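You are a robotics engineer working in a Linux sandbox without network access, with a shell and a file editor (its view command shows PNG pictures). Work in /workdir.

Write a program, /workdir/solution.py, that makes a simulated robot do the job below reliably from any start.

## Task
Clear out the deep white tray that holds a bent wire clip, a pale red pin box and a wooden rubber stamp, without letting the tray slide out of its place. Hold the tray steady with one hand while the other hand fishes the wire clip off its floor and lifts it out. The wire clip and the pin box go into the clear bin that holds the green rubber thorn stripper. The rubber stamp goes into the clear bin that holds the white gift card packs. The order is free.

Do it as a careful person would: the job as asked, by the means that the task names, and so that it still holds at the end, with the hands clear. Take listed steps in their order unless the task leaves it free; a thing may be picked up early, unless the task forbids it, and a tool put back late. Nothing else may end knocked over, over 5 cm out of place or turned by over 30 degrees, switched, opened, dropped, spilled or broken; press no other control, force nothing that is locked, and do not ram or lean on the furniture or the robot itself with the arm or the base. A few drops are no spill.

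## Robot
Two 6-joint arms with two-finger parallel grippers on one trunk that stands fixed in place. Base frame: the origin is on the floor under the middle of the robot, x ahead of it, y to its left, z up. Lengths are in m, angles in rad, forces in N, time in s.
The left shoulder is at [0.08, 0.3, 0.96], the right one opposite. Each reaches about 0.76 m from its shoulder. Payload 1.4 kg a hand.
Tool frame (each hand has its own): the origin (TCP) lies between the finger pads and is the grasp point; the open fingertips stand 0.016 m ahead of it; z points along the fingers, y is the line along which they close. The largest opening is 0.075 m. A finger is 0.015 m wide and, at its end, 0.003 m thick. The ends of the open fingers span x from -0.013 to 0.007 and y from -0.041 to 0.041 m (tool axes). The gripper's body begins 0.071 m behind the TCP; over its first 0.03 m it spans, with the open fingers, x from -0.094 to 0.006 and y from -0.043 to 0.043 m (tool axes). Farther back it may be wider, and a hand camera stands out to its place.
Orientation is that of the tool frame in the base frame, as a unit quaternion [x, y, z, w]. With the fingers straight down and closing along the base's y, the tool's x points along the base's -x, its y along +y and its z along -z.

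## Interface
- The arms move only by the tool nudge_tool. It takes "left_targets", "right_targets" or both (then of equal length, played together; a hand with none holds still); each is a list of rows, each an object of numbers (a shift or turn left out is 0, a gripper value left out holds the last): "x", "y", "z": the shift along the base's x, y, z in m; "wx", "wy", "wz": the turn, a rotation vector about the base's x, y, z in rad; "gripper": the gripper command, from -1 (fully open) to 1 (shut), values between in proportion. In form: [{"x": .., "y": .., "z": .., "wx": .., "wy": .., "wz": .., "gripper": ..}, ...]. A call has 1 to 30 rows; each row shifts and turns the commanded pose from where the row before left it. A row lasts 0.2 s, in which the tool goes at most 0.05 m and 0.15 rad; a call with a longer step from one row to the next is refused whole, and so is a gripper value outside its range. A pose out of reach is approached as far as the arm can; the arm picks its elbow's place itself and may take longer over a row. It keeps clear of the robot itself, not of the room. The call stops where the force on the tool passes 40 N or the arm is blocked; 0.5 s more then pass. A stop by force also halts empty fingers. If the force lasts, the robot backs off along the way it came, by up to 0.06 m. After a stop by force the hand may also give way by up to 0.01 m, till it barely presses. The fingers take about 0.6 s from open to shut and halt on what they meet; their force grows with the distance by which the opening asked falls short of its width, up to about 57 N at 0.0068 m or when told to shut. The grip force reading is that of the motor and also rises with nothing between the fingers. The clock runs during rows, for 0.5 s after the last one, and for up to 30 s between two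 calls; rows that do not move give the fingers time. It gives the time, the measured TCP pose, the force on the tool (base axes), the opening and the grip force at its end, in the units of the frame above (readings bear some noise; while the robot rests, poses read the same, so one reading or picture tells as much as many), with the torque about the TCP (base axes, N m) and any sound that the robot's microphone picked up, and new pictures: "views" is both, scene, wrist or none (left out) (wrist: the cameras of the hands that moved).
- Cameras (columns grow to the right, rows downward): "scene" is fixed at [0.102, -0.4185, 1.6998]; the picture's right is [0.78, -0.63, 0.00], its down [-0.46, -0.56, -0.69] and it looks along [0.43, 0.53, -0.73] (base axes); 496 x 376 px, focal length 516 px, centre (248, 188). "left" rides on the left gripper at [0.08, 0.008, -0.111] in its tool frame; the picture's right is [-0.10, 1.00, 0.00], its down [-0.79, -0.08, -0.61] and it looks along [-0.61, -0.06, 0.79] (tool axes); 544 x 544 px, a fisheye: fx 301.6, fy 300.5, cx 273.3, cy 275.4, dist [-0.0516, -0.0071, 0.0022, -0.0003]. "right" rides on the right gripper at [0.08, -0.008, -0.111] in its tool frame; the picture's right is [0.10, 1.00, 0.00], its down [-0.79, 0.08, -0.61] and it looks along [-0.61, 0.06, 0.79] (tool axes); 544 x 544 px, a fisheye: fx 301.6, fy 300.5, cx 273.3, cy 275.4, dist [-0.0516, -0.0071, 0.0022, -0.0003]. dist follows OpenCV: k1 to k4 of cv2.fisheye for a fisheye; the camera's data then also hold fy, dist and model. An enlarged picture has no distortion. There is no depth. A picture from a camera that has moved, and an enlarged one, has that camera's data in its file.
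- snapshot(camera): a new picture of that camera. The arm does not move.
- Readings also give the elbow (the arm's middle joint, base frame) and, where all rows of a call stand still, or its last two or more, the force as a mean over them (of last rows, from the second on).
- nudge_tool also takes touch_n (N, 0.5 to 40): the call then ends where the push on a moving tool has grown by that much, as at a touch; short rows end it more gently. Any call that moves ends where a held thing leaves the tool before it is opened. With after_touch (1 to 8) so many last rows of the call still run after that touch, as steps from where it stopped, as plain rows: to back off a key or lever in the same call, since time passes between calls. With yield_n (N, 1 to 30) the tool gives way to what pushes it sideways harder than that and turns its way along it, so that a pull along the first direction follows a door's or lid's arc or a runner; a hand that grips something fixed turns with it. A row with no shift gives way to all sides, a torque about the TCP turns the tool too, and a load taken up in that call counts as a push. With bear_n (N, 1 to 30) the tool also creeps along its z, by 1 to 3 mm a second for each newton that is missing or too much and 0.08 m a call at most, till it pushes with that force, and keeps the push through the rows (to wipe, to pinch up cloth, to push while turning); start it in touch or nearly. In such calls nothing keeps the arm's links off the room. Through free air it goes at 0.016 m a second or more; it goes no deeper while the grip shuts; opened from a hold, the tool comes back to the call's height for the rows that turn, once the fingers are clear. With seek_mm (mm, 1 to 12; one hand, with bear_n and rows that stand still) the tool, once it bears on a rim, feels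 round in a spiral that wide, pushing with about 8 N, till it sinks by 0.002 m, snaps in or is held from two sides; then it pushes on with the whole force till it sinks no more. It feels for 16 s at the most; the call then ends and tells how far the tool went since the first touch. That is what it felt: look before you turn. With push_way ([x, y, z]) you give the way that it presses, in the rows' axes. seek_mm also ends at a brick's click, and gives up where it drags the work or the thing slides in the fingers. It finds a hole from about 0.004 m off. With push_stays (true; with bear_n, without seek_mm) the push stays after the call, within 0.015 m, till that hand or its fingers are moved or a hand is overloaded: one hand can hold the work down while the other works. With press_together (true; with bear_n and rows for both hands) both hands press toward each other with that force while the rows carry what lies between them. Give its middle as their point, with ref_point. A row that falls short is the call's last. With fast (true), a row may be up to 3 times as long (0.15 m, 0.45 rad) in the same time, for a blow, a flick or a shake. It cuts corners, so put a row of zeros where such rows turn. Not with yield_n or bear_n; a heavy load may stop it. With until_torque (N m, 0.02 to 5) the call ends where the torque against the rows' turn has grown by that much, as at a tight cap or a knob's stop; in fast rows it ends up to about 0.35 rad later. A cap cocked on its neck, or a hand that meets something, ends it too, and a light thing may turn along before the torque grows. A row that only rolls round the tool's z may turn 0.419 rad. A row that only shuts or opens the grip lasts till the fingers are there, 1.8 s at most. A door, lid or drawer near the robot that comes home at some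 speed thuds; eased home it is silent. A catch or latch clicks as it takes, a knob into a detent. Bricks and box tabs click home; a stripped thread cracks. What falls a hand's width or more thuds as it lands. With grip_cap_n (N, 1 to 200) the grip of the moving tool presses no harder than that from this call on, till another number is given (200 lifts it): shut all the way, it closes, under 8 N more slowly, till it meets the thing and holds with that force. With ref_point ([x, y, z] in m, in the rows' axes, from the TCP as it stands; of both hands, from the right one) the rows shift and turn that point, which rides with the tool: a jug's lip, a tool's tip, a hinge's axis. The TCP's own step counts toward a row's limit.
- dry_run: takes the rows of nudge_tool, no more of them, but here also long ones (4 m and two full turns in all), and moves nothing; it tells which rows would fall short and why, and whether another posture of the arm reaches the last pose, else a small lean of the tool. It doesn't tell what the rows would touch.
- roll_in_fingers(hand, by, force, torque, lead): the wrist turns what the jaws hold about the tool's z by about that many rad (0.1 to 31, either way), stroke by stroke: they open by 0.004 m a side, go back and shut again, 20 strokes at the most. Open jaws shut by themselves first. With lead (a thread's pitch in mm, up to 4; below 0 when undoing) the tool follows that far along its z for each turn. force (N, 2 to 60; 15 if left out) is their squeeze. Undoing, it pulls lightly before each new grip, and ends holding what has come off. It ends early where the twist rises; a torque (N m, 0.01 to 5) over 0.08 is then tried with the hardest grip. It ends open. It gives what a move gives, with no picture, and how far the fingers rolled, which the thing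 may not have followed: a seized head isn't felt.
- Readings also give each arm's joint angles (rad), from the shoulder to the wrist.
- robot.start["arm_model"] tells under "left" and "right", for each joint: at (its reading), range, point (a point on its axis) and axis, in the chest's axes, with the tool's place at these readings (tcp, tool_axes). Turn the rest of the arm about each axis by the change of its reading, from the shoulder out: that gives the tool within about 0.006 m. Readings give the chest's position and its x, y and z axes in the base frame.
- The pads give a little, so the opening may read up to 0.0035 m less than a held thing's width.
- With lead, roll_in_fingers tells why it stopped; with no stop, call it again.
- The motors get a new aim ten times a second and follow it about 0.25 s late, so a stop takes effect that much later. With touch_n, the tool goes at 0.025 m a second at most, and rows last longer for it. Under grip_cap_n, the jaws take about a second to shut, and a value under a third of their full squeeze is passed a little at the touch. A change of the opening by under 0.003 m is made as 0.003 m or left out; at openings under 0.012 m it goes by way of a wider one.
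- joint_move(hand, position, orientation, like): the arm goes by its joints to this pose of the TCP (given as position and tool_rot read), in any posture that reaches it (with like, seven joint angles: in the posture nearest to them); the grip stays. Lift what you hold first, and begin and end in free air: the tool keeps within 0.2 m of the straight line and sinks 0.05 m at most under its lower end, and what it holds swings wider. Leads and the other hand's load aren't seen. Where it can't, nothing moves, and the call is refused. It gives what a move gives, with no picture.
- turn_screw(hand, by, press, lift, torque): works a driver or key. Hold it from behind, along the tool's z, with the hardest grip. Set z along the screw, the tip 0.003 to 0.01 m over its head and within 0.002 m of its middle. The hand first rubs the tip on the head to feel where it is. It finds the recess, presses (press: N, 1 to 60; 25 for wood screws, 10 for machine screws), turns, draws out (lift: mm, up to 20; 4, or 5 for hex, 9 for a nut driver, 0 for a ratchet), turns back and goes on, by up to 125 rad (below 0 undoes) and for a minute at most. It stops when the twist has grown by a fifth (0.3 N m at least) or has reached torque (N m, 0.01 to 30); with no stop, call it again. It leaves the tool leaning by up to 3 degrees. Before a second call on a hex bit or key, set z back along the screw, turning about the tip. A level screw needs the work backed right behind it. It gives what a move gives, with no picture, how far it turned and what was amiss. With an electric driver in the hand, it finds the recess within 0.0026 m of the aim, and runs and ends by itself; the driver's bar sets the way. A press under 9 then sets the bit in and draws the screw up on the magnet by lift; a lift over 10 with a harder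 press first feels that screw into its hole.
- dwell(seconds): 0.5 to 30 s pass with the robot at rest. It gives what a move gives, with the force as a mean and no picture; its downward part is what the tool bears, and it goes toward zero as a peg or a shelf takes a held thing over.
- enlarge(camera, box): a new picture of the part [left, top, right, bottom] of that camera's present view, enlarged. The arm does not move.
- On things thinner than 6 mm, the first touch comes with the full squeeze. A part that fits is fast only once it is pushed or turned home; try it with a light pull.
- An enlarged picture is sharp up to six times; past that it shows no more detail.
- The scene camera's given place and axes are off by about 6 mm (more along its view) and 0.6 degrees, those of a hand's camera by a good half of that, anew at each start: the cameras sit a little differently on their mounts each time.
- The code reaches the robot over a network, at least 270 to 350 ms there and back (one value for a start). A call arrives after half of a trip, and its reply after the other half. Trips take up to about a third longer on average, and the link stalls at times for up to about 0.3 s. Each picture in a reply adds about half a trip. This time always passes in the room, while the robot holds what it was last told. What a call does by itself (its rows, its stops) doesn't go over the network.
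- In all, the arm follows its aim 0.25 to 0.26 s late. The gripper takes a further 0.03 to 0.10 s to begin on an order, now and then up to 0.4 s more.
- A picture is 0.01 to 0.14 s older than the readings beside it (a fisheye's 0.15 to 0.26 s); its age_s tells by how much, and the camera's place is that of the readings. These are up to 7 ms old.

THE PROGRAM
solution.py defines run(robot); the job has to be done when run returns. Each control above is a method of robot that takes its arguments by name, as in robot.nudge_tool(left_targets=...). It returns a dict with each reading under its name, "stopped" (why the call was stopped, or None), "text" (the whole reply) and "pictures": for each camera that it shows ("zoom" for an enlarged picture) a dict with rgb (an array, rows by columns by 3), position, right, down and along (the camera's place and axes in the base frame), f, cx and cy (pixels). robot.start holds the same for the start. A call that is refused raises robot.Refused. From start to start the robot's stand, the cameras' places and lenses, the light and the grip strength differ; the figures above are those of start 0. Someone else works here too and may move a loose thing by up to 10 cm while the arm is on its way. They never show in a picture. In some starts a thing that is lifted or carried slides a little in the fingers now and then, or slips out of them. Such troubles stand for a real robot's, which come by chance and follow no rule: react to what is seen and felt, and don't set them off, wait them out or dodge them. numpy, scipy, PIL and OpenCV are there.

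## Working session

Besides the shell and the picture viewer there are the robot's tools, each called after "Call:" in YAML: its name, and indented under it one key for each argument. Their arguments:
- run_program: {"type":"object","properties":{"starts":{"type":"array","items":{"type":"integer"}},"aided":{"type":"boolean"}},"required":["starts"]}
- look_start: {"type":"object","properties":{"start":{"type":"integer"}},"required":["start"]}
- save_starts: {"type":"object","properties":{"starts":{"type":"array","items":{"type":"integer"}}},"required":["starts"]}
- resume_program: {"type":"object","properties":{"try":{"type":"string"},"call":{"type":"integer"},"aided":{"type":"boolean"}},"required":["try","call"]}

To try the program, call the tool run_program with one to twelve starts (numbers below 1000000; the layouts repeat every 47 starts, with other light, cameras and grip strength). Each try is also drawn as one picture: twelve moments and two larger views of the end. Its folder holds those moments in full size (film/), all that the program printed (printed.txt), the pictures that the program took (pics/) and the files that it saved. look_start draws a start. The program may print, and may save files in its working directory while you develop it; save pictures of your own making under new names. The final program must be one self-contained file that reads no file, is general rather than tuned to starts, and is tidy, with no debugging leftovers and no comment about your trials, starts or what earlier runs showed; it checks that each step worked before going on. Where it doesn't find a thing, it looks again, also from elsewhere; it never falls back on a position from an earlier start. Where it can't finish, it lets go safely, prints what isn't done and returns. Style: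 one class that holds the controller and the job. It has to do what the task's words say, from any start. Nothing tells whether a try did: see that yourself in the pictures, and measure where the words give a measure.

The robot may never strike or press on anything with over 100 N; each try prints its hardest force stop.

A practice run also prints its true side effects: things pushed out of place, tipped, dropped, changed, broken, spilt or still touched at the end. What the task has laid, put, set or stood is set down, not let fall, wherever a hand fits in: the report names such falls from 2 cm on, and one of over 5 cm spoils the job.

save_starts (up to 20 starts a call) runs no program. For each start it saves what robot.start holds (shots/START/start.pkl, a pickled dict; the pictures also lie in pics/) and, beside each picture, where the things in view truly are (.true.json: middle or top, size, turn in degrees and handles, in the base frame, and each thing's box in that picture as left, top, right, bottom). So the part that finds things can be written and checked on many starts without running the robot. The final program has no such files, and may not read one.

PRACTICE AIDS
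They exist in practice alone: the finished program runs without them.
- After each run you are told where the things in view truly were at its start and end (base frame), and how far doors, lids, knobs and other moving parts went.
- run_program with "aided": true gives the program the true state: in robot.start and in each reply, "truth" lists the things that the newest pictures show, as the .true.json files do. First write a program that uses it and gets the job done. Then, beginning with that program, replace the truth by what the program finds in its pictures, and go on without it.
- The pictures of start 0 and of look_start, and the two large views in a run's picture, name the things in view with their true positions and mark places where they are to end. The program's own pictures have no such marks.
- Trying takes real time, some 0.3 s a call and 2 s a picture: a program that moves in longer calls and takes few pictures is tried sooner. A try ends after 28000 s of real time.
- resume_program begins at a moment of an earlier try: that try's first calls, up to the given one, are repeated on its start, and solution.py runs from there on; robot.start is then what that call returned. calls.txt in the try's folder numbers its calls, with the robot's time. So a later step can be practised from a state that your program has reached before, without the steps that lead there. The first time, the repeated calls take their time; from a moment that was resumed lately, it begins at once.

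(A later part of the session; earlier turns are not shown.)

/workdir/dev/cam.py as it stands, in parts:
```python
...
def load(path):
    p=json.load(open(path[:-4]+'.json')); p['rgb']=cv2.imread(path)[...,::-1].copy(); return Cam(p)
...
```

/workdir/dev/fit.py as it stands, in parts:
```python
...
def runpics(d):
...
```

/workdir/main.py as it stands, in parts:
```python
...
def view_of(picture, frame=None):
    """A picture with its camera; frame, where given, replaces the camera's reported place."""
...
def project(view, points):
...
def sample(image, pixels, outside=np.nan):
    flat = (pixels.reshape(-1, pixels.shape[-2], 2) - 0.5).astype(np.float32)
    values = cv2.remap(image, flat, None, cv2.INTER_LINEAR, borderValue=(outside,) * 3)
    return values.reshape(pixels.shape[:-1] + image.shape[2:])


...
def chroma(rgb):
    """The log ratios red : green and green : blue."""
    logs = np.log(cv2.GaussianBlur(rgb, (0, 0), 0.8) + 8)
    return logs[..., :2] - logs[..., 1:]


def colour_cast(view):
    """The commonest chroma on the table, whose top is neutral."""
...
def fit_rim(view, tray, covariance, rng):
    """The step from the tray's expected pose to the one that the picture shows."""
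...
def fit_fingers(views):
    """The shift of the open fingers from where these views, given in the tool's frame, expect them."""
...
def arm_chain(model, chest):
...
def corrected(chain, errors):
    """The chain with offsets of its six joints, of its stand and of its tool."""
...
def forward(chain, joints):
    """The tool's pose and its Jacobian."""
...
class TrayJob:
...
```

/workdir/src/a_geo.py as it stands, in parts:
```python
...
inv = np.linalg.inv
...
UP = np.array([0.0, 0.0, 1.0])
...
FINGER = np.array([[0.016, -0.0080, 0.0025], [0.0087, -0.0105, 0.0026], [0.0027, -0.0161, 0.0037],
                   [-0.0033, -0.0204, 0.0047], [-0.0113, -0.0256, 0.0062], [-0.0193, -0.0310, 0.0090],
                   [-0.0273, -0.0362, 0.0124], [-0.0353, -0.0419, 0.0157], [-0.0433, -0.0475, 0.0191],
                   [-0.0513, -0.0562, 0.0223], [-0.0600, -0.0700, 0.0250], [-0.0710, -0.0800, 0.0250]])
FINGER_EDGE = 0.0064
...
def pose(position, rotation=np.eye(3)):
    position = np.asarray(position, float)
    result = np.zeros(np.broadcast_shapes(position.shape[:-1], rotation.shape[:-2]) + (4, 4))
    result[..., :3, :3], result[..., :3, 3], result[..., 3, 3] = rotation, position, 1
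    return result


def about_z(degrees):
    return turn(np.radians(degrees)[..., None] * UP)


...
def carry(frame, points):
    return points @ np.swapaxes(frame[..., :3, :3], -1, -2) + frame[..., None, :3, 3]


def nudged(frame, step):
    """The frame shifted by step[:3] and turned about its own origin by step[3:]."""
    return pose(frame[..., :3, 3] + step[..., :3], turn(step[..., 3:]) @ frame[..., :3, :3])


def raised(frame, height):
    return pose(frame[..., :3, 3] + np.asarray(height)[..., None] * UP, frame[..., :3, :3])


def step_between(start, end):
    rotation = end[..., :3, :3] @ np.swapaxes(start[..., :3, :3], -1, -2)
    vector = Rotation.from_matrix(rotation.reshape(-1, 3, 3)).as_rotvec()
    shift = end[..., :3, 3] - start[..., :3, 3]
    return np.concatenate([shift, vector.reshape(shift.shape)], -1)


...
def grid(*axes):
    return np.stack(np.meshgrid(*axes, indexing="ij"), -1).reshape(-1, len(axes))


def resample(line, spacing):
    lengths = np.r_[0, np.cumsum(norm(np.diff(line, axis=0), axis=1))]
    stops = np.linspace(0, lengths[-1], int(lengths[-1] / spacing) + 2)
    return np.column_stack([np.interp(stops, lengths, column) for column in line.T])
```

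```bash
cd /workdir && cat > src/b_things.py <<'E'
# ---------------------------------------------------------------- shapes, as points on them

def block(half, centre=(0, 0, 0)):
    points = grid(*[np.linspace(-h, h, int(h / 0.0033) + 1) for h in half])
    return points[(np.abs(points) > np.array(half) - 1e-6).any(1)] + centre


def lathe(profile, count=12):
    """A round thing about the z axis, from its (radius, height) profile."""
    line = resample(np.insert(np.array(profile, float), 1, 0, 1), 0.005)
    return carry(pose(np.zeros(3), about_z(np.arange(count) * 360 / count)), line).reshape(-1, 3)


def resting_poses(points):
    """The poses in which a thing with its weight at the origin lies on the plane z = 0."""
    planes = ConvexHull(points).equations
    poses = []
    for *normal, offset in planes:
        normal = np.array(normal)
        stable = (planes[:, :3] @ (-offset * normal) + planes[:, 3]).max() < 1e-5
        if stable and all(other[2, :3] @ normal > -0.97 for other in poses):
            poses.append(pose(-offset * UP, Rotation.align_vectors([-UP], [normal])[0].as_matrix()))
    return np.array(poses)


def make_thing(name, colour, points, holds, middle, squeeze, radius=0.0):
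    """Holds are the places to grip; middle is the centre of weight, which becomes the origin."""
    points, holds = points - middle, np.array(holds) - middle
    rests = raised(resting_poses(points), radius)
    return SimpleNamespace(name=name, colour=colour, points=points, holds=holds, rests=rests,
                           squeeze=squeeze, radius=radius, frame=None)


def pin_box():
    holds = np.vstack([np.zeros((1, 3)), 0.007 * np.eye(3), -0.007 * np.eye(3)])
    return make_thing("pin box", "red", block([0.05, 0.02, 0.02]), holds, np.zeros(3), 15)


def rubber_stamp():
    handle = lathe([(0.0105, 0.020), (0.007, 0.028), (0.007, 0.044), (0.0135, 0.052), (0.0135, 0.070),
                    (0.008, 0.0775), (0.002, 0.078)])
    points = np.vstack([block([0.031, 0.015, 0.0095], [0, 0, 0.0095]), handle])
    holds = [[0, 0, height] for height in (0.010, 0.034, 0.058, 0.063)]
    return make_thing("rubber stamp", "wood", points, holds, np.array([0, 0, 0.026]), 25)


def wire_clip():
    line = 0.001 * np.array([
        [33, 91, 5], [28, 86, 8], [22, 82, 12], [15, 78, 16.5], [9, 74.5, 21], [1.5, 74, 24], [-6.5, 76.5, 24],
        [-13, 79.5, 20], [-18.5, 83, 14.5], [-18.5, 81, 8], [-13, 75, 6], [-7.5, 68.5, 6.5], [-2.5, 62, 8],
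        [1.5, 54.5, 7.5], [4.5, 46.5, 6], [6, 38.5, 5.7], [5.5, 30, 5.7], [1.5, 23, 6.2], [-6, 24, 6.7],
        [-10, 31.5, 7], [-10.5, 39.5, 8], [-8, 47, 10], [-3.5, 54, 12.5], [1, 61, 14], [3.5, 69, 13.5],
        [3, 77, 11.5], [0, 84, 8]])
    points = resample(line, 0.0025)
    return make_thing("wire clip", "wire", points, points[::2], points.mean(0), 25, radius=0.0016)


def hand_points(openings):
    """For each opening: points on the fingers, the gripper's body and the camera with its boom."""
    finger = []
    for z, sloping, thickness in resample(FINGER, 0.008):
        across = np.linspace(sloping, FINGER_EDGE, int((FINGER_EDGE - sloping) / 0.012) + 2)
        finger += [[x, thickness, z] for x in across] + [[FINGER_EDGE, 0, z], [FINGER_EDGE, thickness / 2, z]]
    finger = np.array(finger) + np.asarray(openings)[..., None, None] * [0, 0.5, 0]
    body = np.vstack([grid(np.linspace(-0.094, 0.006, 8), np.linspace(-0.047, 0.047, 9), [-0.072]),
                      grid([-0.075, -0.012], [-0.03, 0, 0.03], np.linspace(-0.16, -0.09, 5)),
                      grid(np.linspace(-0.01, 0.07, 10), [-0.012, 0.012], [-0.116]),
                      grid(np.linspace(0.072, 0.106, 4), np.linspace(-0.024, 0.024, 5), [-0.108, -0.124, -0.14])])
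    body = np.broadcast_to(body, finger.shape[:-2] + body.shape)
    return np.concatenate([finger, finger * [1, -1, 1], body], -2)


E
cat > dev/lib.py <<'E'
import pickle,json,time,glob,sys,os
exec(''.join(open(f).read() for f in sorted(glob.glob('/workdir/src/[a-y]_*.py'))))
sys.path.insert(0,'/workdir/dev')
from cam import dots
np.set_printoptions(linewidth=200,suppress=True,precision=1)
def pic(f):
    p=json.load(open(f[:-4]+'.json')); p['rgb']=cv2.imread(f)[...,::-1].copy(); return p
def thaw(v):
    v=SimpleNamespace(**v); v.rgb=v.rgb.astype(np.float32)
    if v.fisheye is not None:
        r,c=np.indices(v.rgb.shape[:2]); v.rgb[np.hypot(c-v.centre[0],r-v.centre[1])>0.985*v.focal[0]]=np.nan
    return v
def freeze(v): return {**vars(v),'rgb':np.nan_to_num(v.rgb).astype(np.uint8)}
def show(ims,cols,h=300,name='m'):
    ims=[cv2.resize(np.nan_to_num(i).clip(0,255).astype(np.uint8) if i.ndim==3 else np.dstack([np.nan_to_num(i).clip(0,255).astype(np.uint8)]*3),(int(h*i.shape[1]/i.shape[0]),h),interpolation=cv2.INTER_AREA) for i in ims]
    w=max(i.shape[1] for i in ims); ims=[np.pad(i,((0,0),(0,w-i.shape[1]),(0,0))) for i in ims]
    while len(ims)%cols: ims.append(ims[0]*0)
    cv2.imwrite('/workdir/view/%s.png'%name,np.vstack([np.hstack(ims[k:k+cols]) for k in range(0,len(ims),cols)])[...,::-1])
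E
cat > dev/u9.py <<'E'
exec(open('dev/lib.py').read())
from fit import runpics
rng=np.random.default_rng(0); OUT={}
for d in sorted(glob.glob('runs/005_*')):
    L,pics=runpics(d); st=L[0][1]; y0={t['name']:t for t in st['truth']}['ribbon tray']['centre'][1]
    tray=pose([.54,y0,.97]); sc=view_of(pic(d+'/pics/000_scene.png')); cast=colour_cast(sc)
    Z=[view_of(pic(f)) for f,tag,r in pics[:4]]
    f=fit_rim(Z[0],tray,np.diag(np.r_[.012,.012,.012,.01,.01,.02]**2),rng); sc.frame=tray@inv(nudged(tray,f.step))@Z[0].frame
    for z in Z+[sc]: z.frame=sc.frame; z.cast=cast
    V={'y0':y0,'scene':freeze(sc),'zoom':[freeze(z) for z in Z]}
    for h in('left','right'):
        ch=arm_chain(st['arm_model'][h],pose(st['chest position'],np.array(st['chest axes']).T))
        T0=pose(st[h+'_position'],Rotation.from_quat(st[h+'_tool_rot']).as_matrix()); p0=pic(d+'/pics/000_%s.png'%h); M=inv(T0)@view_of(p0).frame
        W=[(pic(f),r) for f,tag,r in pics if tag[0]==h and 'zoom' not in f and 'scene' not in f]
        M=pose(-fit_fingers([view_of(p0,M),view_of(W[0][0],M)]))@M; x=np.zeros(18);P=np.diag(TrayJob.ARM_ERRORS**2); V[h]=[]; cast=None
        for p,r in W:
            q=np.array(r[h+'_joint angles'])[ch.moving]; P[:6,:6]+=np.eye(6)*np.radians(.25)**2
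            cam=lambda e: forward(corrected(ch,e),q)[0]@M
            C=cam(x); H=np.array([step_between(tray,C@inv(cam(x+1e-5*e))@tray) for e in np.eye(18)]).T/1e-5
            f=fit_rim(view_of(p,C),tray,H@P@H.T,rng); J=f.jacobian[f.seen]
            if f.score>40: A=J@H; K=P@A.T@inv(A@P@A.T+np.eye(len(J))*2.**2); x=x+K@J@f.step; P=P-K@A@P
            v=view_of(p,cam(x)); cast=colour_cast(v) if cast is None else cast; v.cast=cast; v.tool=v.frame@inv(M); v.opening=r[h+'_grip_width']; V[h].append(freeze(v))
    OUT[int(d.split('start')[1])]=V; print(d,np.array([V['scene']['cast'],V['left'][0]['cast'],V['right'][0]['cast']]).ravel()*100)
pickle.dump(OUT,open('dev/V.pkl','wb'))
E
python3 dev/u9.py
cat > dev/u10.py <<'E'
exec(open('dev/lib.py').read())
V=pickle.load(open('dev/V.pkl','rb')); B,S,C=pin_box(),rubber_stamp(),wire_clip()
for t in(B,S,C): print(t.name,len(t.points),len(t.rests),t.rests[:,2,3]*1e3,t.rests[:,2,:3].round(1).tolist())
print(hand_points(0.03).shape)
im=np.full((700,900,3),255,np.uint8)
for s,D in V.items():
    y0=D['y0']
    for v in [D['zoom'][0],D['left'][0],D['left'][5],D['right'][1]]:
        v=thaw(v); ch=chroma(v.rgb)-v.cast
        for P,col in((grid(np.linspace(-.02,.045,9),np.linspace(-.016,.016,5),[.944])+[.54,y0-.015,0],(255,0,0)),(np.vstack([grid([-.004,0,.004],[-.004,0,.004],[.96,.966,.972]),grid([.018,.022,.026],[-.008,0,.008],[.923])])+[.54,y0-.075,0],(0,160,0))):
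            for a,b in sample(ch,project(v,P)):
                if np.isfinite(a): cv2.circle(im,(int(100+a*500),int(500-b*500)),1,col if v.fisheye is None else tuple(c//2+60 for c in col[:2])+(255,),-1)
for a in np.arange(-.2,1.6,.2): cv2.line(im,(int(100+a*500),0),(int(100+a*500),700),(0,0,0) if abs(a)<.01 else (200,200,200)); cv2.line(im,(0,int(500-a*500)),(900,int(500-a*500)),(0,0,0) if abs(a)<.01 else (200,200,200))
show([im],1,600)
E
python3 dev/u10.py
```

```text
runs/005_start0 [ 3.5  2.  -2.  -0.5 -0.5  0.5]
runs/005_start1 [1.  2.5 2.  1.5 1.  2. ]
runs/005_start11 [-2.5 -3.5 -1.  -3.  -0.  -4.5]
runs/005_start13 [4.5 3.  3.  2.  2.5 2. ]
runs/005_start19 [1.  2.5 1.5 4.5 4.  3. ]
runs/005_start20 [2.  2.  5.  4.  2.  0.5]
runs/005_start21 [1.5 0.5 5.5 3.5 1.  1. ]
runs/005_start24 [ 3.5  2.5 -2.   0.5  6.   2. ]
runs/005_start26 [ 2.5  1.   1.   0.5 -1.5 -4. ]
runs/005_start4 [ 2.5  3.  -2.5 -0.5  0.5  1. ]
runs/005_start6 [-4.5 -4.5 -3.  -4.5 -4.  -4.5]
runs/005_start9 [-1.   1.5 -1.5 -1.5 -1.5  2. ]
pin box 434 6 [20. 20. 50. 50. 20. 20.] [[0.0, 0.0, 1.0], [0.0, 1.0, 0.0], [-1.0, 0.0, 0.0], [1.0, 0.0, 0.0], [-0.0, -1.0, 0.0], [-0.0, 0.0, -1.0]]
rubber stamp 306 6 [14.8 27.  26.  27.  14.8 52. ] [[-0.0, -1.0, -0.0], [-0.9, 0.0, -0.3], [0.0, 0.0, 1.0], [0.9, 0.0, -0.3], [0.0, 1.0, -0.0], [0.1, 0.0, -1.0]]
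wire clip 88 4 [ 6.9  9.7 17.   9.8] [[0.0, 0.0, 1.0], [-0.3, 0.3, -0.9], [1.0, 0.2, 0.2], [-0.0, 0.3, -0.9]]
(420, 3)
```

View /workdir/view/m.png

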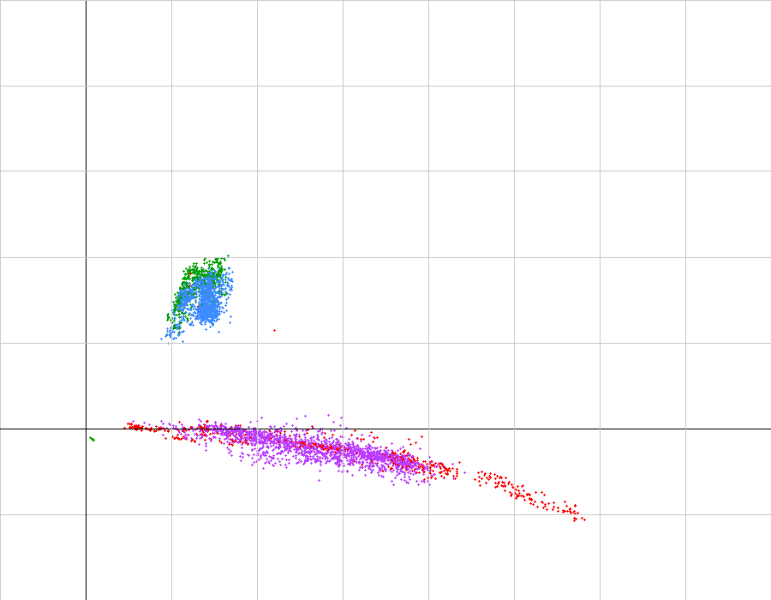

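```bash
cd /workdir; ls; ls src dev; cat dev/build.sh; wc -l src/*; cat src/a_geo.py src/b_things.py
```

```text
dev
main.py
pics
runs
shots
solution.py
src
start0
view
dev:
V.pkl
Z.pkl
allr.pkl
base.py
build.sh
cam.py
clip.pkl
dbg.py
fit.py
kin.py
lib.py
mont.py
mount.pkl
off.pkl
summ.py
t1.py
t10.py
t11.py
t12.py
t13.py
t2.py
t3.py
t4.py
t5.py
t6.py
t7.py
t8.py
t9.py
tail_exp1.py
tail_exp2.py
u1.py
u10.py
u2.py
u3.py
u4.py
u5.py
u6.py
u7.py
u8.py
u9.py

src:
a_geo.py
b_things.py
c_pic.py
d_arm.py
f_job.py
#!/bin/bash
cd /workdir; cat src/[a-y]_*.py > main.py
if [ -n "$1" ]; then cat main.py dev/$1 > solution.py; else cat src/z_*.py >> main.py; cp main.py solution.py; fi
python3 -m pyflakes solution.py 2>/dev/null | head; python3 -c "import ast;ast.parse(open('solution.py').read())"; wc -l solution.py
   95 src/a_geo.py
   72 src/b_things.py
  182 src/c_pic.py
   51 src/d_arm.py
  145 src/f_job.py
  545 total
"""Clears a tray into two bins with a two-armed robot.

The scene camera finds the tray, the bins and the things.  The tray's rim, seen by a hand's
camera, tells where that hand truly is.  Grips and places are chosen against a model of the
hand and of all that stands near.  Lengths are in m; headings and tilts are in degrees.
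"""
from types import SimpleNamespace

import cv2
import numpy as np
from scipy import ndimage
from scipy.spatial import ConvexHull
from scipy.spatial.transform import Rotation

inv = np.linalg.inv
norm = np.linalg.norm
UP = np.array([0.0, 0.0, 1.0])

TABLE = 0.900
FLOOR = TABLE + 0.004
WORK_AREA = np.array([[0.42, -0.42], [0.80, 0.42]])
TRAY = SimpleNamespace(half=np.array([0.0742, 0.1217]), rim=TABLE + 0.070, lean=0.15)
TOOL_BIN = SimpleNamespace(half=np.array([0.0988, 0.0718]), rim=TABLE + 0.067, lean=0.05)
CARD_BIN = SimpleNamespace(half=np.array([0.0938, 0.0663]), rim=TABLE + 0.067, lean=0.05)
BEAD = 0.0022

FULL_OPENING = 0.075
STRETCH = np.array([0, 0, 0.42, 0, 0, 0])  # the elbow stays this far from straight
# A finger from its tip back: tool z, tool x of its sloping edge, thickness.  Its other edge is straight.
FINGER = np.array([[0.016, -0.0080, 0.0025], [0.0087, -0.0105, 0.0026], [0.0027, -0.0161, 0.0037],
                   [-0.0033, -0.0204, 0.0047], [-0.0113, -0.0256, 0.0062], [-0.0193, -0.0310, 0.0090],
                   [-0.0273, -0.0362, 0.0124], [-0.0353, -0.0419, 0.0157], [-0.0433, -0.0475, 0.0191],
                   [-0.0513, -0.0562, 0.0223], [-0.0600, -0.0700, 0.0250], [-0.0710, -0.0800, 0.0250]])
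FINGER_EDGE = 0.0064


# ---------------------------------------------------------------- poses (4 x 4, or stacks of them)

def turn(vector):
    vector = np.asarray(vector, float)
    matrices = Rotation.from_rotvec(vector.reshape(-1, 3)).as_matrix()
    return matrices.reshape(vector.shape[:-1] + (3, 3))


def pose(position, rotation=np.eye(3)):
    position = np.asarray(position, float)
    result = np.zeros(np.broadcast_shapes(position.shape[:-1], rotation.shape[:-2]) + (4, 4))
    result[..., :3, :3], result[..., :3, 3], result[..., 3, 3] = rotation, position, 1
    return result


def about_z(degrees):
    return turn(np.radians(degrees)[..., None] * UP)


def tool_axes(heading, tilt, roll=0.0):
    """Fingers leaning forward from straight down by tilt, toward heading."""
    lean = turn(np.radians(tilt)[..., None] * np.array([0, -1, 0]))
    return about_z(heading) @ lean @ np.diag([-1.0, 1.0, -1.0]) @ about_z(roll)


def carry(frame, points):
    return points @ np.swapaxes(frame[..., :3, :3], -1, -2) + frame[..., None, :3, 3]


def nudged(frame, step):
    """The frame shifted by step[:3] and turned about its own origin by step[3:]."""
    return pose(frame[..., :3, 3] + step[..., :3], turn(step[..., 3:]) @ frame[..., :3, :3])


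def raised(frame, height):
    return pose(frame[..., :3, 3] + np.asarray(height)[..., None] * UP, frame[..., :3, :3])


def step_between(start, end):
    rotation = end[..., :3, :3] @ np.swapaxes(start[..., :3, :3], -1, -2)
    vector = Rotation.from_matrix(rotation.reshape(-1, 3, 3)).as_rotvec()
    shift = end[..., :3, 3] - start[..., :3, 3]
    return np.concatenate([shift, vector.reshape(shift.shape)], -1)


def yaw_of(frame):
    return np.degrees(np.arctan2(frame[..., 1, 0], frame[..., 0, 0]))


def grid(*axes):
    return np.stack(np.meshgrid(*axes, indexing="ij"), -1).reshape(-1, len(axes))


def resample(line, spacing):
    lengths = np.r_[0, np.cumsum(norm(np.diff(line, axis=0), axis=1))]
    stops = np.linspace(0, lengths[-1], int(lengths[-1] / spacing) + 2)
    return np.column_stack([np.interp(stops, lengths, column) for column in line.T])


# ---------------------------------------------------------------- shapes, as points on them

def block(half, centre=(0, 0, 0)):
    points = grid(*[np.linspace(-h, h, int(h / 0.0033) + 1) for h in half])
    return points[(np.abs(points) > np.array(half) - 1e-6).any(1)] + centre


def lathe(profile, count=12):
    """A round thing about the z axis, from its (radius, height) profile."""
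    line = resample(np.insert(np.array(profile, float), 1, 0, 1), 0.005)
    return carry(pose(np.zeros(3), about_z(np.arange(count) * 360 / count)), line).reshape(-1, 3)


def resting_poses(points):
    """The poses in which a thing with its weight at the origin lies on the plane z = 0."""
    planes = ConvexHull(points).equations
    poses = []
    for *normal, offset in planes:
        normal = np.array(normal)
        stable = (planes[:, :3] @ (-offset * normal) + planes[:, 3]).max() < 1e-5
        if stable and all(other[2, :3] @ normal > -0.97 for other in poses):
            poses.append(pose(-offset * UP, Rotation.align_vectors([-UP], [normal])[0].as_matrix()))
    return np.array(poses)


def make_thing(name, colour, points, holds, middle, squeeze, radius=0.0):
    """Holds are the places to grip; middle is the centre of weight, which becomes the origin."""
    points, holds = points - middle, np.array(holds) - middle
    rests = raised(resting_poses(points), radius)
    return SimpleNamespace(name=name, colour=colour, points=points, holds=holds, rests=rests,
                           squeeze=squeeze, radius=radius, frame=None)


def pin_box():
    holds = np.vstack([np.zeros((1, 3)), 0.007 * np.eye(3), -0.007 * np.eye(3)])
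    return make_thing("pin box", "red", block([0.05, 0.02, 0.02]), holds, np.zeros(3), 15)


def rubber_stamp():
    handle = lathe([(0.0105, 0.020), (0.007, 0.028), (0.007, 0.044), (0.0135, 0.052), (0.0135, 0.070),
                    (0.008, 0.0775), (0.002, 0.078)])
    points = np.vstack([block([0.031, 0.015, 0.0095], [0, 0, 0.0095]), handle])
    holds = [[0, 0, height] for height in (0.010, 0.034, 0.058, 0.063)]
    return make_thing("rubber stamp", "wood", points, holds, np.array([0, 0, 0.026]), 25)


def wire_clip():
    line = 0.001 * np.array([
        [33, 91, 5], [28, 86, 8], [22, 82, 12], [15, 78, 16.5], [9, 74.5, 21], [1.5, 74, 24], [-6.5, 76.5, 24],
        [-13, 79.5, 20], [-18.5, 83, 14.5], [-18.5, 81, 8], [-13, 75, 6], [-7.5, 68.5, 6.5], [-2.5, 62, 8],
        [1.5, 54.5, 7.5], [4.5, 46.5, 6], [6, 38.5, 5.7], [5.5, 30, 5.7], [1.5, 23, 6.2], [-6, 24, 6.7],
        [-10, 31.5, 7], [-10.5, 39.5, 8], [-8, 47, 10], [-3.5, 54, 12.5], [1, 61, 14], [3.5, 69, 13.5],
        [3, 77, 11.5], [0, 84, 8]])
    points = resample(line, 0.0025)
    return make_thing("wire clip", "wire", points, points[::2], points.mean(0), 25, radius=0.0016)


def hand_points(openings):
    """For each opening: points on the fingers, the gripper's body and the camera with its boom."""
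    finger = []
    for z, sloping, thickness in resample(FINGER, 0.008):
        across = np.linspace(sloping, FINGER_EDGE, int((FINGER_EDGE - sloping) / 0.012) + 2)
        finger += [[x, thickness, z] for x in across] + [[FINGER_EDGE, 0, z], [FINGER_EDGE, thickness / 2, z]]
    finger = np.array(finger) + np.asarray(openings)[..., None, None] * [0, 0.5, 0]
    body = np.vstack([grid(np.linspace(-0.094, 0.006, 8), np.linspace(-0.047, 0.047, 9), [-0.072]),
                      grid([-0.075, -0.012], [-0.03, 0, 0.03], np.linspace(-0.16, -0.09, 5)),
                      grid(np.linspace(-0.01, 0.07, 10), [-0.012, 0.012], [-0.116]),
                      grid(np.linspace(0.072, 0.106, 4), np.linspace(-0.024, 0.024, 5), [-0.108, -0.124, -0.14])])
    body = np.broadcast_to(body, finger.shape[:-2] + body.shape)
    return np.concatenate([finger, finger * [1, -1, 1], body], -2)
```

```bash
cd /workdir; cat src/c_pic.py src/d_arm.py
```

```text
# ---------------------------------------------------------------- pictures

def view_of(picture, frame=None):
    """A picture with its camera; frame, where given, replaces the camera's reported place."""
    if frame is None:
        axes = np.column_stack([picture[key] for key in ("right", "down", "along")])
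        frame = pose(picture["position"], Rotation.from_matrix(axes).as_matrix())
    view = SimpleNamespace(
        frame=frame, rgb=picture["rgb"].astype(np.float32),
        focal=np.array([picture["f"], picture.get("fy", picture["f"])]),
        centre=np.array([picture["cx"], picture["cy"]]),
        fisheye=picture["dist"] if picture.get("model") == "fisheye" else None)
    if view.fisheye is not None:
        rows, columns = np.indices(view.rgb.shape[:2])
        radius = np.hypot(columns - view.centre[0], rows - view.centre[1])
        view.rgb[radius > 0.985 * view.focal[0]] = np.nan
    return view


def project(view, points):
    local = (points - view.frame[:3, 3]) @ view.frame[:3, :3]
    if view.fisheye is None:
        return local[..., :2] / np.maximum(local[..., 2:], 1e-3) * view.focal + view.centre
    radius = np.hypot(local[..., 0], local[..., 1]) + 1e-12
    angle = np.arctan2(radius, local[..., 2])
    bent = angle * np.polyval([*view.fisheye[::-1], 1.0], angle ** 2)
    return local[..., :2] * (bent / radius)[..., None] * view.focal + view.centre


def sample(image, pixels, outside=np.nan):
    flat = (pixels.reshape(-1, pixels.shape[-2], 2) - 0.5).astype(np.float32)
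    values = cv2.remap(image, flat, None, cv2.INTER_LINEAR, borderValue=(outside,) * 3)
    return values.reshape(pixels.shape[:-1] + image.shape[2:])


def log_gray(rgb):
    return np.log(rgb.mean(-1) + 12)


def chroma(rgb):
    """The log ratios red : green and green : blue."""
    logs = np.log(cv2.GaussianBlur(rgb, (0, 0), 0.8) + 8)
    return logs[..., :2] - logs[..., 1:]


def colour_cast(view):
    """The commonest chroma on the table, whose top is neutral."""
    spots = project(view, grid(np.arange(0.48, 0.85, 0.004), np.arange(-0.45, 0.45, 0.004), [TABLE]))
    light = sample(view.rgb.max(-1), spots)
    ratios = sample(chroma(view.rgb), spots)[(light > 90) & (light < 250)]
    counts, *edges = np.histogram2d(*ratios.T, bins=121, range=[[-0.3025, 0.3025]] * 2)
    peak = np.unravel_index(ndimage.gaussian_filter(counts, 3).argmax(), counts.shape)
    return edges[0][list(peak)] + 0.0025


def level_plane(frame, half, cell):
    """A raster of points in the frame's x-y plane."""
    xs, ys = (np.arange(-round(h / cell), round(h / cell) + 1) * cell for h in half)
    return carry(frame, grid(xs, ys, [0.0])).reshape(len(xs), len(ys), 3)


def find_outline(view, shape, centre, reach, yaws, cell, allowed=None):
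    """The level rectangle of straight edges that best matches a container's rim."""
    gray = log_gray(view.rgb)
    spans = np.round(shape.half / cell).astype(int)
    best = SimpleNamespace(score=-np.inf)
    for yaw in yaws:
        axes = about_z(yaw)
        plane = level_plane(pose([*centre, shape.rim], axes), shape.half + reach, cell)
        flat = sample(gray, project(view, plane))
        sides = []
        for axis in (0, 1):
            ridge = ndimage.gaussian_filter1d(flat, max(0.0012 / cell, 0.8), axis, order=2)
            ridge = np.nan_to_num(ridge / (np.abs(ridge) + 0.015))
            ridge = np.abs(ndimage.uniform_filter1d(ridge, round(0.03 / cell), 1 - axis))
            ridge = ndimage.uniform_filter1d(ridge, round(1.6 * spans[1 - axis]), 1 - axis)
            ridge = ndimage.gaussian_filter1d(ridge, 0.0015 / cell, axis)
            sides += [np.roll(ridge, sign * spans[axis], axis) for sign in (-1, 1)]
        inner = np.s_[spans[0]:-spans[0], spans[1]:-spans[1]]
        scores, centres = np.prod(sides, 0)[inner] ** 0.25, plane[inner]
        if allowed is not None:
            scores = scores * allowed(centres, axes)
        cell_index = np.unravel_index(scores.argmax(), scores.shape)
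        if scores[cell_index] > best.score:
            best = SimpleNamespace(score=scores[cell_index], frame=pose(centres[cell_index], axes))
    return best


def rim_points():
    """Points along the middle of the tray's rolled rim, in the tray's frame."""
    angles = np.radians(grid([0, 90, 180, 270], np.linspace(1, 89, 10)).sum(1))
    outward = np.column_stack([np.cos(angles), np.sin(angles)])
    corners = np.sign(outward) * (TRAY.half - 0.017) + 0.017 * outward
    return resample(np.pad(np.vstack([corners, corners[:1]]), [(0, 0), (0, 1)]), 0.005)[:-1]


def rim_evidence(view, gray, tray, span):
    """How much each rim point's surroundings look like a bright bead, by sideways offset (px)."""
    points = carry(tray, rim_points())
    tangents = np.roll(points, -1, 0) - np.roll(points, 1, 0)
    tangents /= norm(tangents, axis=1, keepdims=True)
    pixels = project(view, points)
    along = project(view, points + 0.001 * tangents) - pixels
    scale = norm(along, axis=1, keepdims=True)
    along /= scale
    side = np.cross(tangents, points - view.frame[:3, 3])
    side *= BEAD * np.sign((side * np.cross(tangents, UP)).sum(1, keepdims=True)) / norm(side, axis=1, keepdims=True)
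    across = along[:, ::-1] * [-1, 1]
    radius = ((project(view, points + side) - pixels) * across).sum(1, keepdims=True)
    across, radius = across * np.sign(radius), np.abs(radius)
    offsets = np.arange(-span, span + 0.01, 0.5)
    probe = (np.clip(0.35 * radius, 1.0, 2.5) * across)[:, None]
    table = 0
    for sign, weight in ((-1, 1.0), (1, 0.6)):
        edge = pixels[:, None] + across[:, None] * (offsets + sign * radius)[..., None]
        spots = [edge + (shift * np.clip(scale, 1, 3) * along)[:, None] for shift in (-1.2, 0, 1.2)]
        rise = sign * np.nan_to_num(np.mean([sample(gray, s - probe) - sample(gray, s + probe) for s in spots], 0))
        table = table + weight * np.where(rise > 0, 1, 0.5) * rise / (np.abs(rise) + 0.1)
    moved = project(view, carry(nudged(tray, 1e-4 * np.eye(6)), rim_points()))
    return table, ((moved - pixels) * across).sum(-1).T / 1e-4


def fit_rim(view, tray, covariance, rng):
    """The step from the tray's expected pose to the one that the picture shows."""
    gray, precision = log_gray(view.rgb), inv(covariance)

    def evidence(table, offsets):
        columns = np.clip(2 * offsets + table.shape[1] // 2, 0, table.shape[1] - 1.001)
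        whole, rows = columns.astype(int), np.arange(len(table))
        return table[rows, whole] + (table[rows, whole + 1] - table[rows, whole]) * (columns - whole)

    def climb(origin, steps, span, blurs):
        table, jacobian = rim_evidence(view, gray, nudged(tray, origin), span)
        for blur in blurs:
            soft = ndimage.gaussian_filter1d(ndimage.maximum_filter1d(table, int(2 * blur) | 1, 1), blur, 1)
            spread = np.linalg.cholesky(inv(jacobian.T @ jacobian / len(table) / (0.45 * blur) ** 2 + 4 * precision))
            for shrink in (1.0, 0.7, 0.5):
                trials = steps[:, None] + shrink * rng.normal(size=(len(steps), 30 if len(steps) < 99 else 1, 6)) @ spread.T
                trials[:, 0] = steps
                scores = 100 * evidence(soft, (trials - origin) @ jacobian.T).mean(-1)
                scores -= 0.5 * (trials @ precision * trials).sum(-1)
                order = np.argsort(-scores.max(1))[:40]
                steps, scores = trials[order, scores.argmax(1)[order]], scores.max(1)[order]
        seen = evidence(table, (steps[0] - origin) @ jacobian.T) > 0.6
        return SimpleNamespace(steps=steps, step=steps[0], score=scores[0], jacobian=jacobian, seen=seen)

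    guesses = 0.9 * rng.multivariate_normal(np.zeros(6), covariance, 8000)
    rough = climb(np.zeros(6), guesses, 80, (6, 5, 3, 2))
    starts = [np.zeros(6)]
    for step in rough.steps:
        if all(np.sqrt(np.mean((rough.jacobian @ (step - other)) ** 2)) > 3 for other in starts):
            starts.append(step)
    fits = []
    for step in starts[:5]:
        step = climb(step, np.tile(step, (4, 1)), 16, (5, 3, 2)).step
        fits.append(climb(step, np.tile(step, (4, 1)), 8, (2, 1, 0.5, 0.25)))
    return max(fits, key=lambda fit: fit.score)


def fit_fingers(views):
    """The shift of the open fingers from where these views, given in the tool's frame, expect them."""
    z, sloping, thickness = FINGER[1:10].T
    points, outward = [], []
    for sign in (-1, 1):
        inner = np.full_like(z, sign * FULL_OPENING / 2)
        points += [np.column_stack([np.full_like(z, FINGER_EDGE), inner + sign * thickness, z]),
                   np.column_stack([sloping, inner, z]), [[FINGER_EDGE, sign * 0.039, 0.0127]] * 2]
        outward += [[[0, sign, 0]] * len(z), [[0, -sign, 0]] * len(z), [UP] * 2]
    points, outward = np.vstack(points), np.vstack(outward)
    shift = np.zeros(3)
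    for cell, probe in ((0.0015, 0.0012), (0.0003, 0.0005)):
        shifts = shift + grid(*[np.arange(-8, 9) * cell] * 3)
        scores = -0.5 * (shifts ** 2).sum(1) / 0.01 ** 2
        for view in views:
            gray = cv2.GaussianBlur(log_gray(view.rgb), (0, 0), 0.7)
            outside, inside = (sample(gray, project(view, points + shifts[:, None] + sign * probe * outward))
                               for sign in (1, -1))
            scores += np.tanh(1.2 * np.nan_to_num(outside - inside)).sum(1)
        shift = shifts[scores.argmax()]
    return shift


# ---------------------------------------------------------------- arm kinematics

def arm_chain(model, chest):
    moving = norm(model["axis"], axis=1) > 0.5
    axes = np.array(model["axis"])[moving] @ chest[:3, :3].T
    tool = Rotation.from_matrix(np.transpose(model["tool_axes"])).as_matrix()
    return SimpleNamespace(
        moving=moving, zero=np.array(model["at"])[moving], limits=np.array(model["range"])[moving],
        axes=axes / norm(axes, axis=1, keepdims=True), tool=chest @ pose(model["tcp"], tool),
        points=carry(chest, np.array(model["point"])[moving]))


def corrected(chain, errors):
    """The chain with offsets of its six joints, of its stand and of its tool."""
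    pivot = pose([*WORK_AREA.mean(0), TABLE])
    stand = nudged(pivot, errors[6:12]) @ inv(pivot)
    return SimpleNamespace(
        zero=chain.zero - errors[:6], limits=chain.limits, axes=chain.axes @ stand[:3, :3].T,
        points=carry(stand, chain.points), tool=stand @ chain.tool @ nudged(np.eye(4), errors[12:]))


def forward(chain, joints):
    """The tool's pose and its Jacobian."""
    frame, points, axes = np.eye(4), [], []
    for k, (point, axis) in enumerate(zip(chain.points, chain.axes)):
        rotation = turn((joints[..., k, None] - chain.zero[k]) * axis)
        frame = frame @ pose(point - rotation @ point, rotation)
        points.append(frame[..., :3, :3] @ point + frame[..., :3, 3])
        axes.append(frame[..., :3, :3] @ axis)
    frame = frame @ chain.tool
    points, axes = np.stack(points, -1), np.stack(axes, -1)
    levers = np.cross(axes, frame[..., :3, 3:] - points, axis=-2)
    return frame, np.concatenate([levers, axes], -2)


def inverse(chain, frames, seed):
    """Joint angles for the tool poses, and how far (rad) they stay from the joints' ends."""
    joints = np.broadcast_to(seed, frames.shape[:-2] + (6,))
    weights = np.array([1, 1, 1, 0.2, 0.2, 0.2])
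    for _ in range(14):
        reached, jacobian = forward(chain, joints)
        error = step_between(reached, frames) * weights
        jacobian = jacobian * weights[:, None]
        transposed = np.swapaxes(jacobian, -1, -2)
        damping = (1e-5 + 0.5 * (error ** 2).sum(-1))[..., None, None] * np.eye(6)
        step = np.linalg.solve(transposed @ jacobian + damping, transposed @ error[..., None])[..., 0]
        joints = np.clip(joints + step, chain.limits[:, 0] + STRETCH, chain.limits[:, 1])
    spare = np.minimum(joints - chain.limits[:, 0] - STRETCH, chain.limits[:, 1] - joints).min(-1)
    return joints, np.where(norm(error, axis=-1) < 5e-4, spare, -1.0)
```

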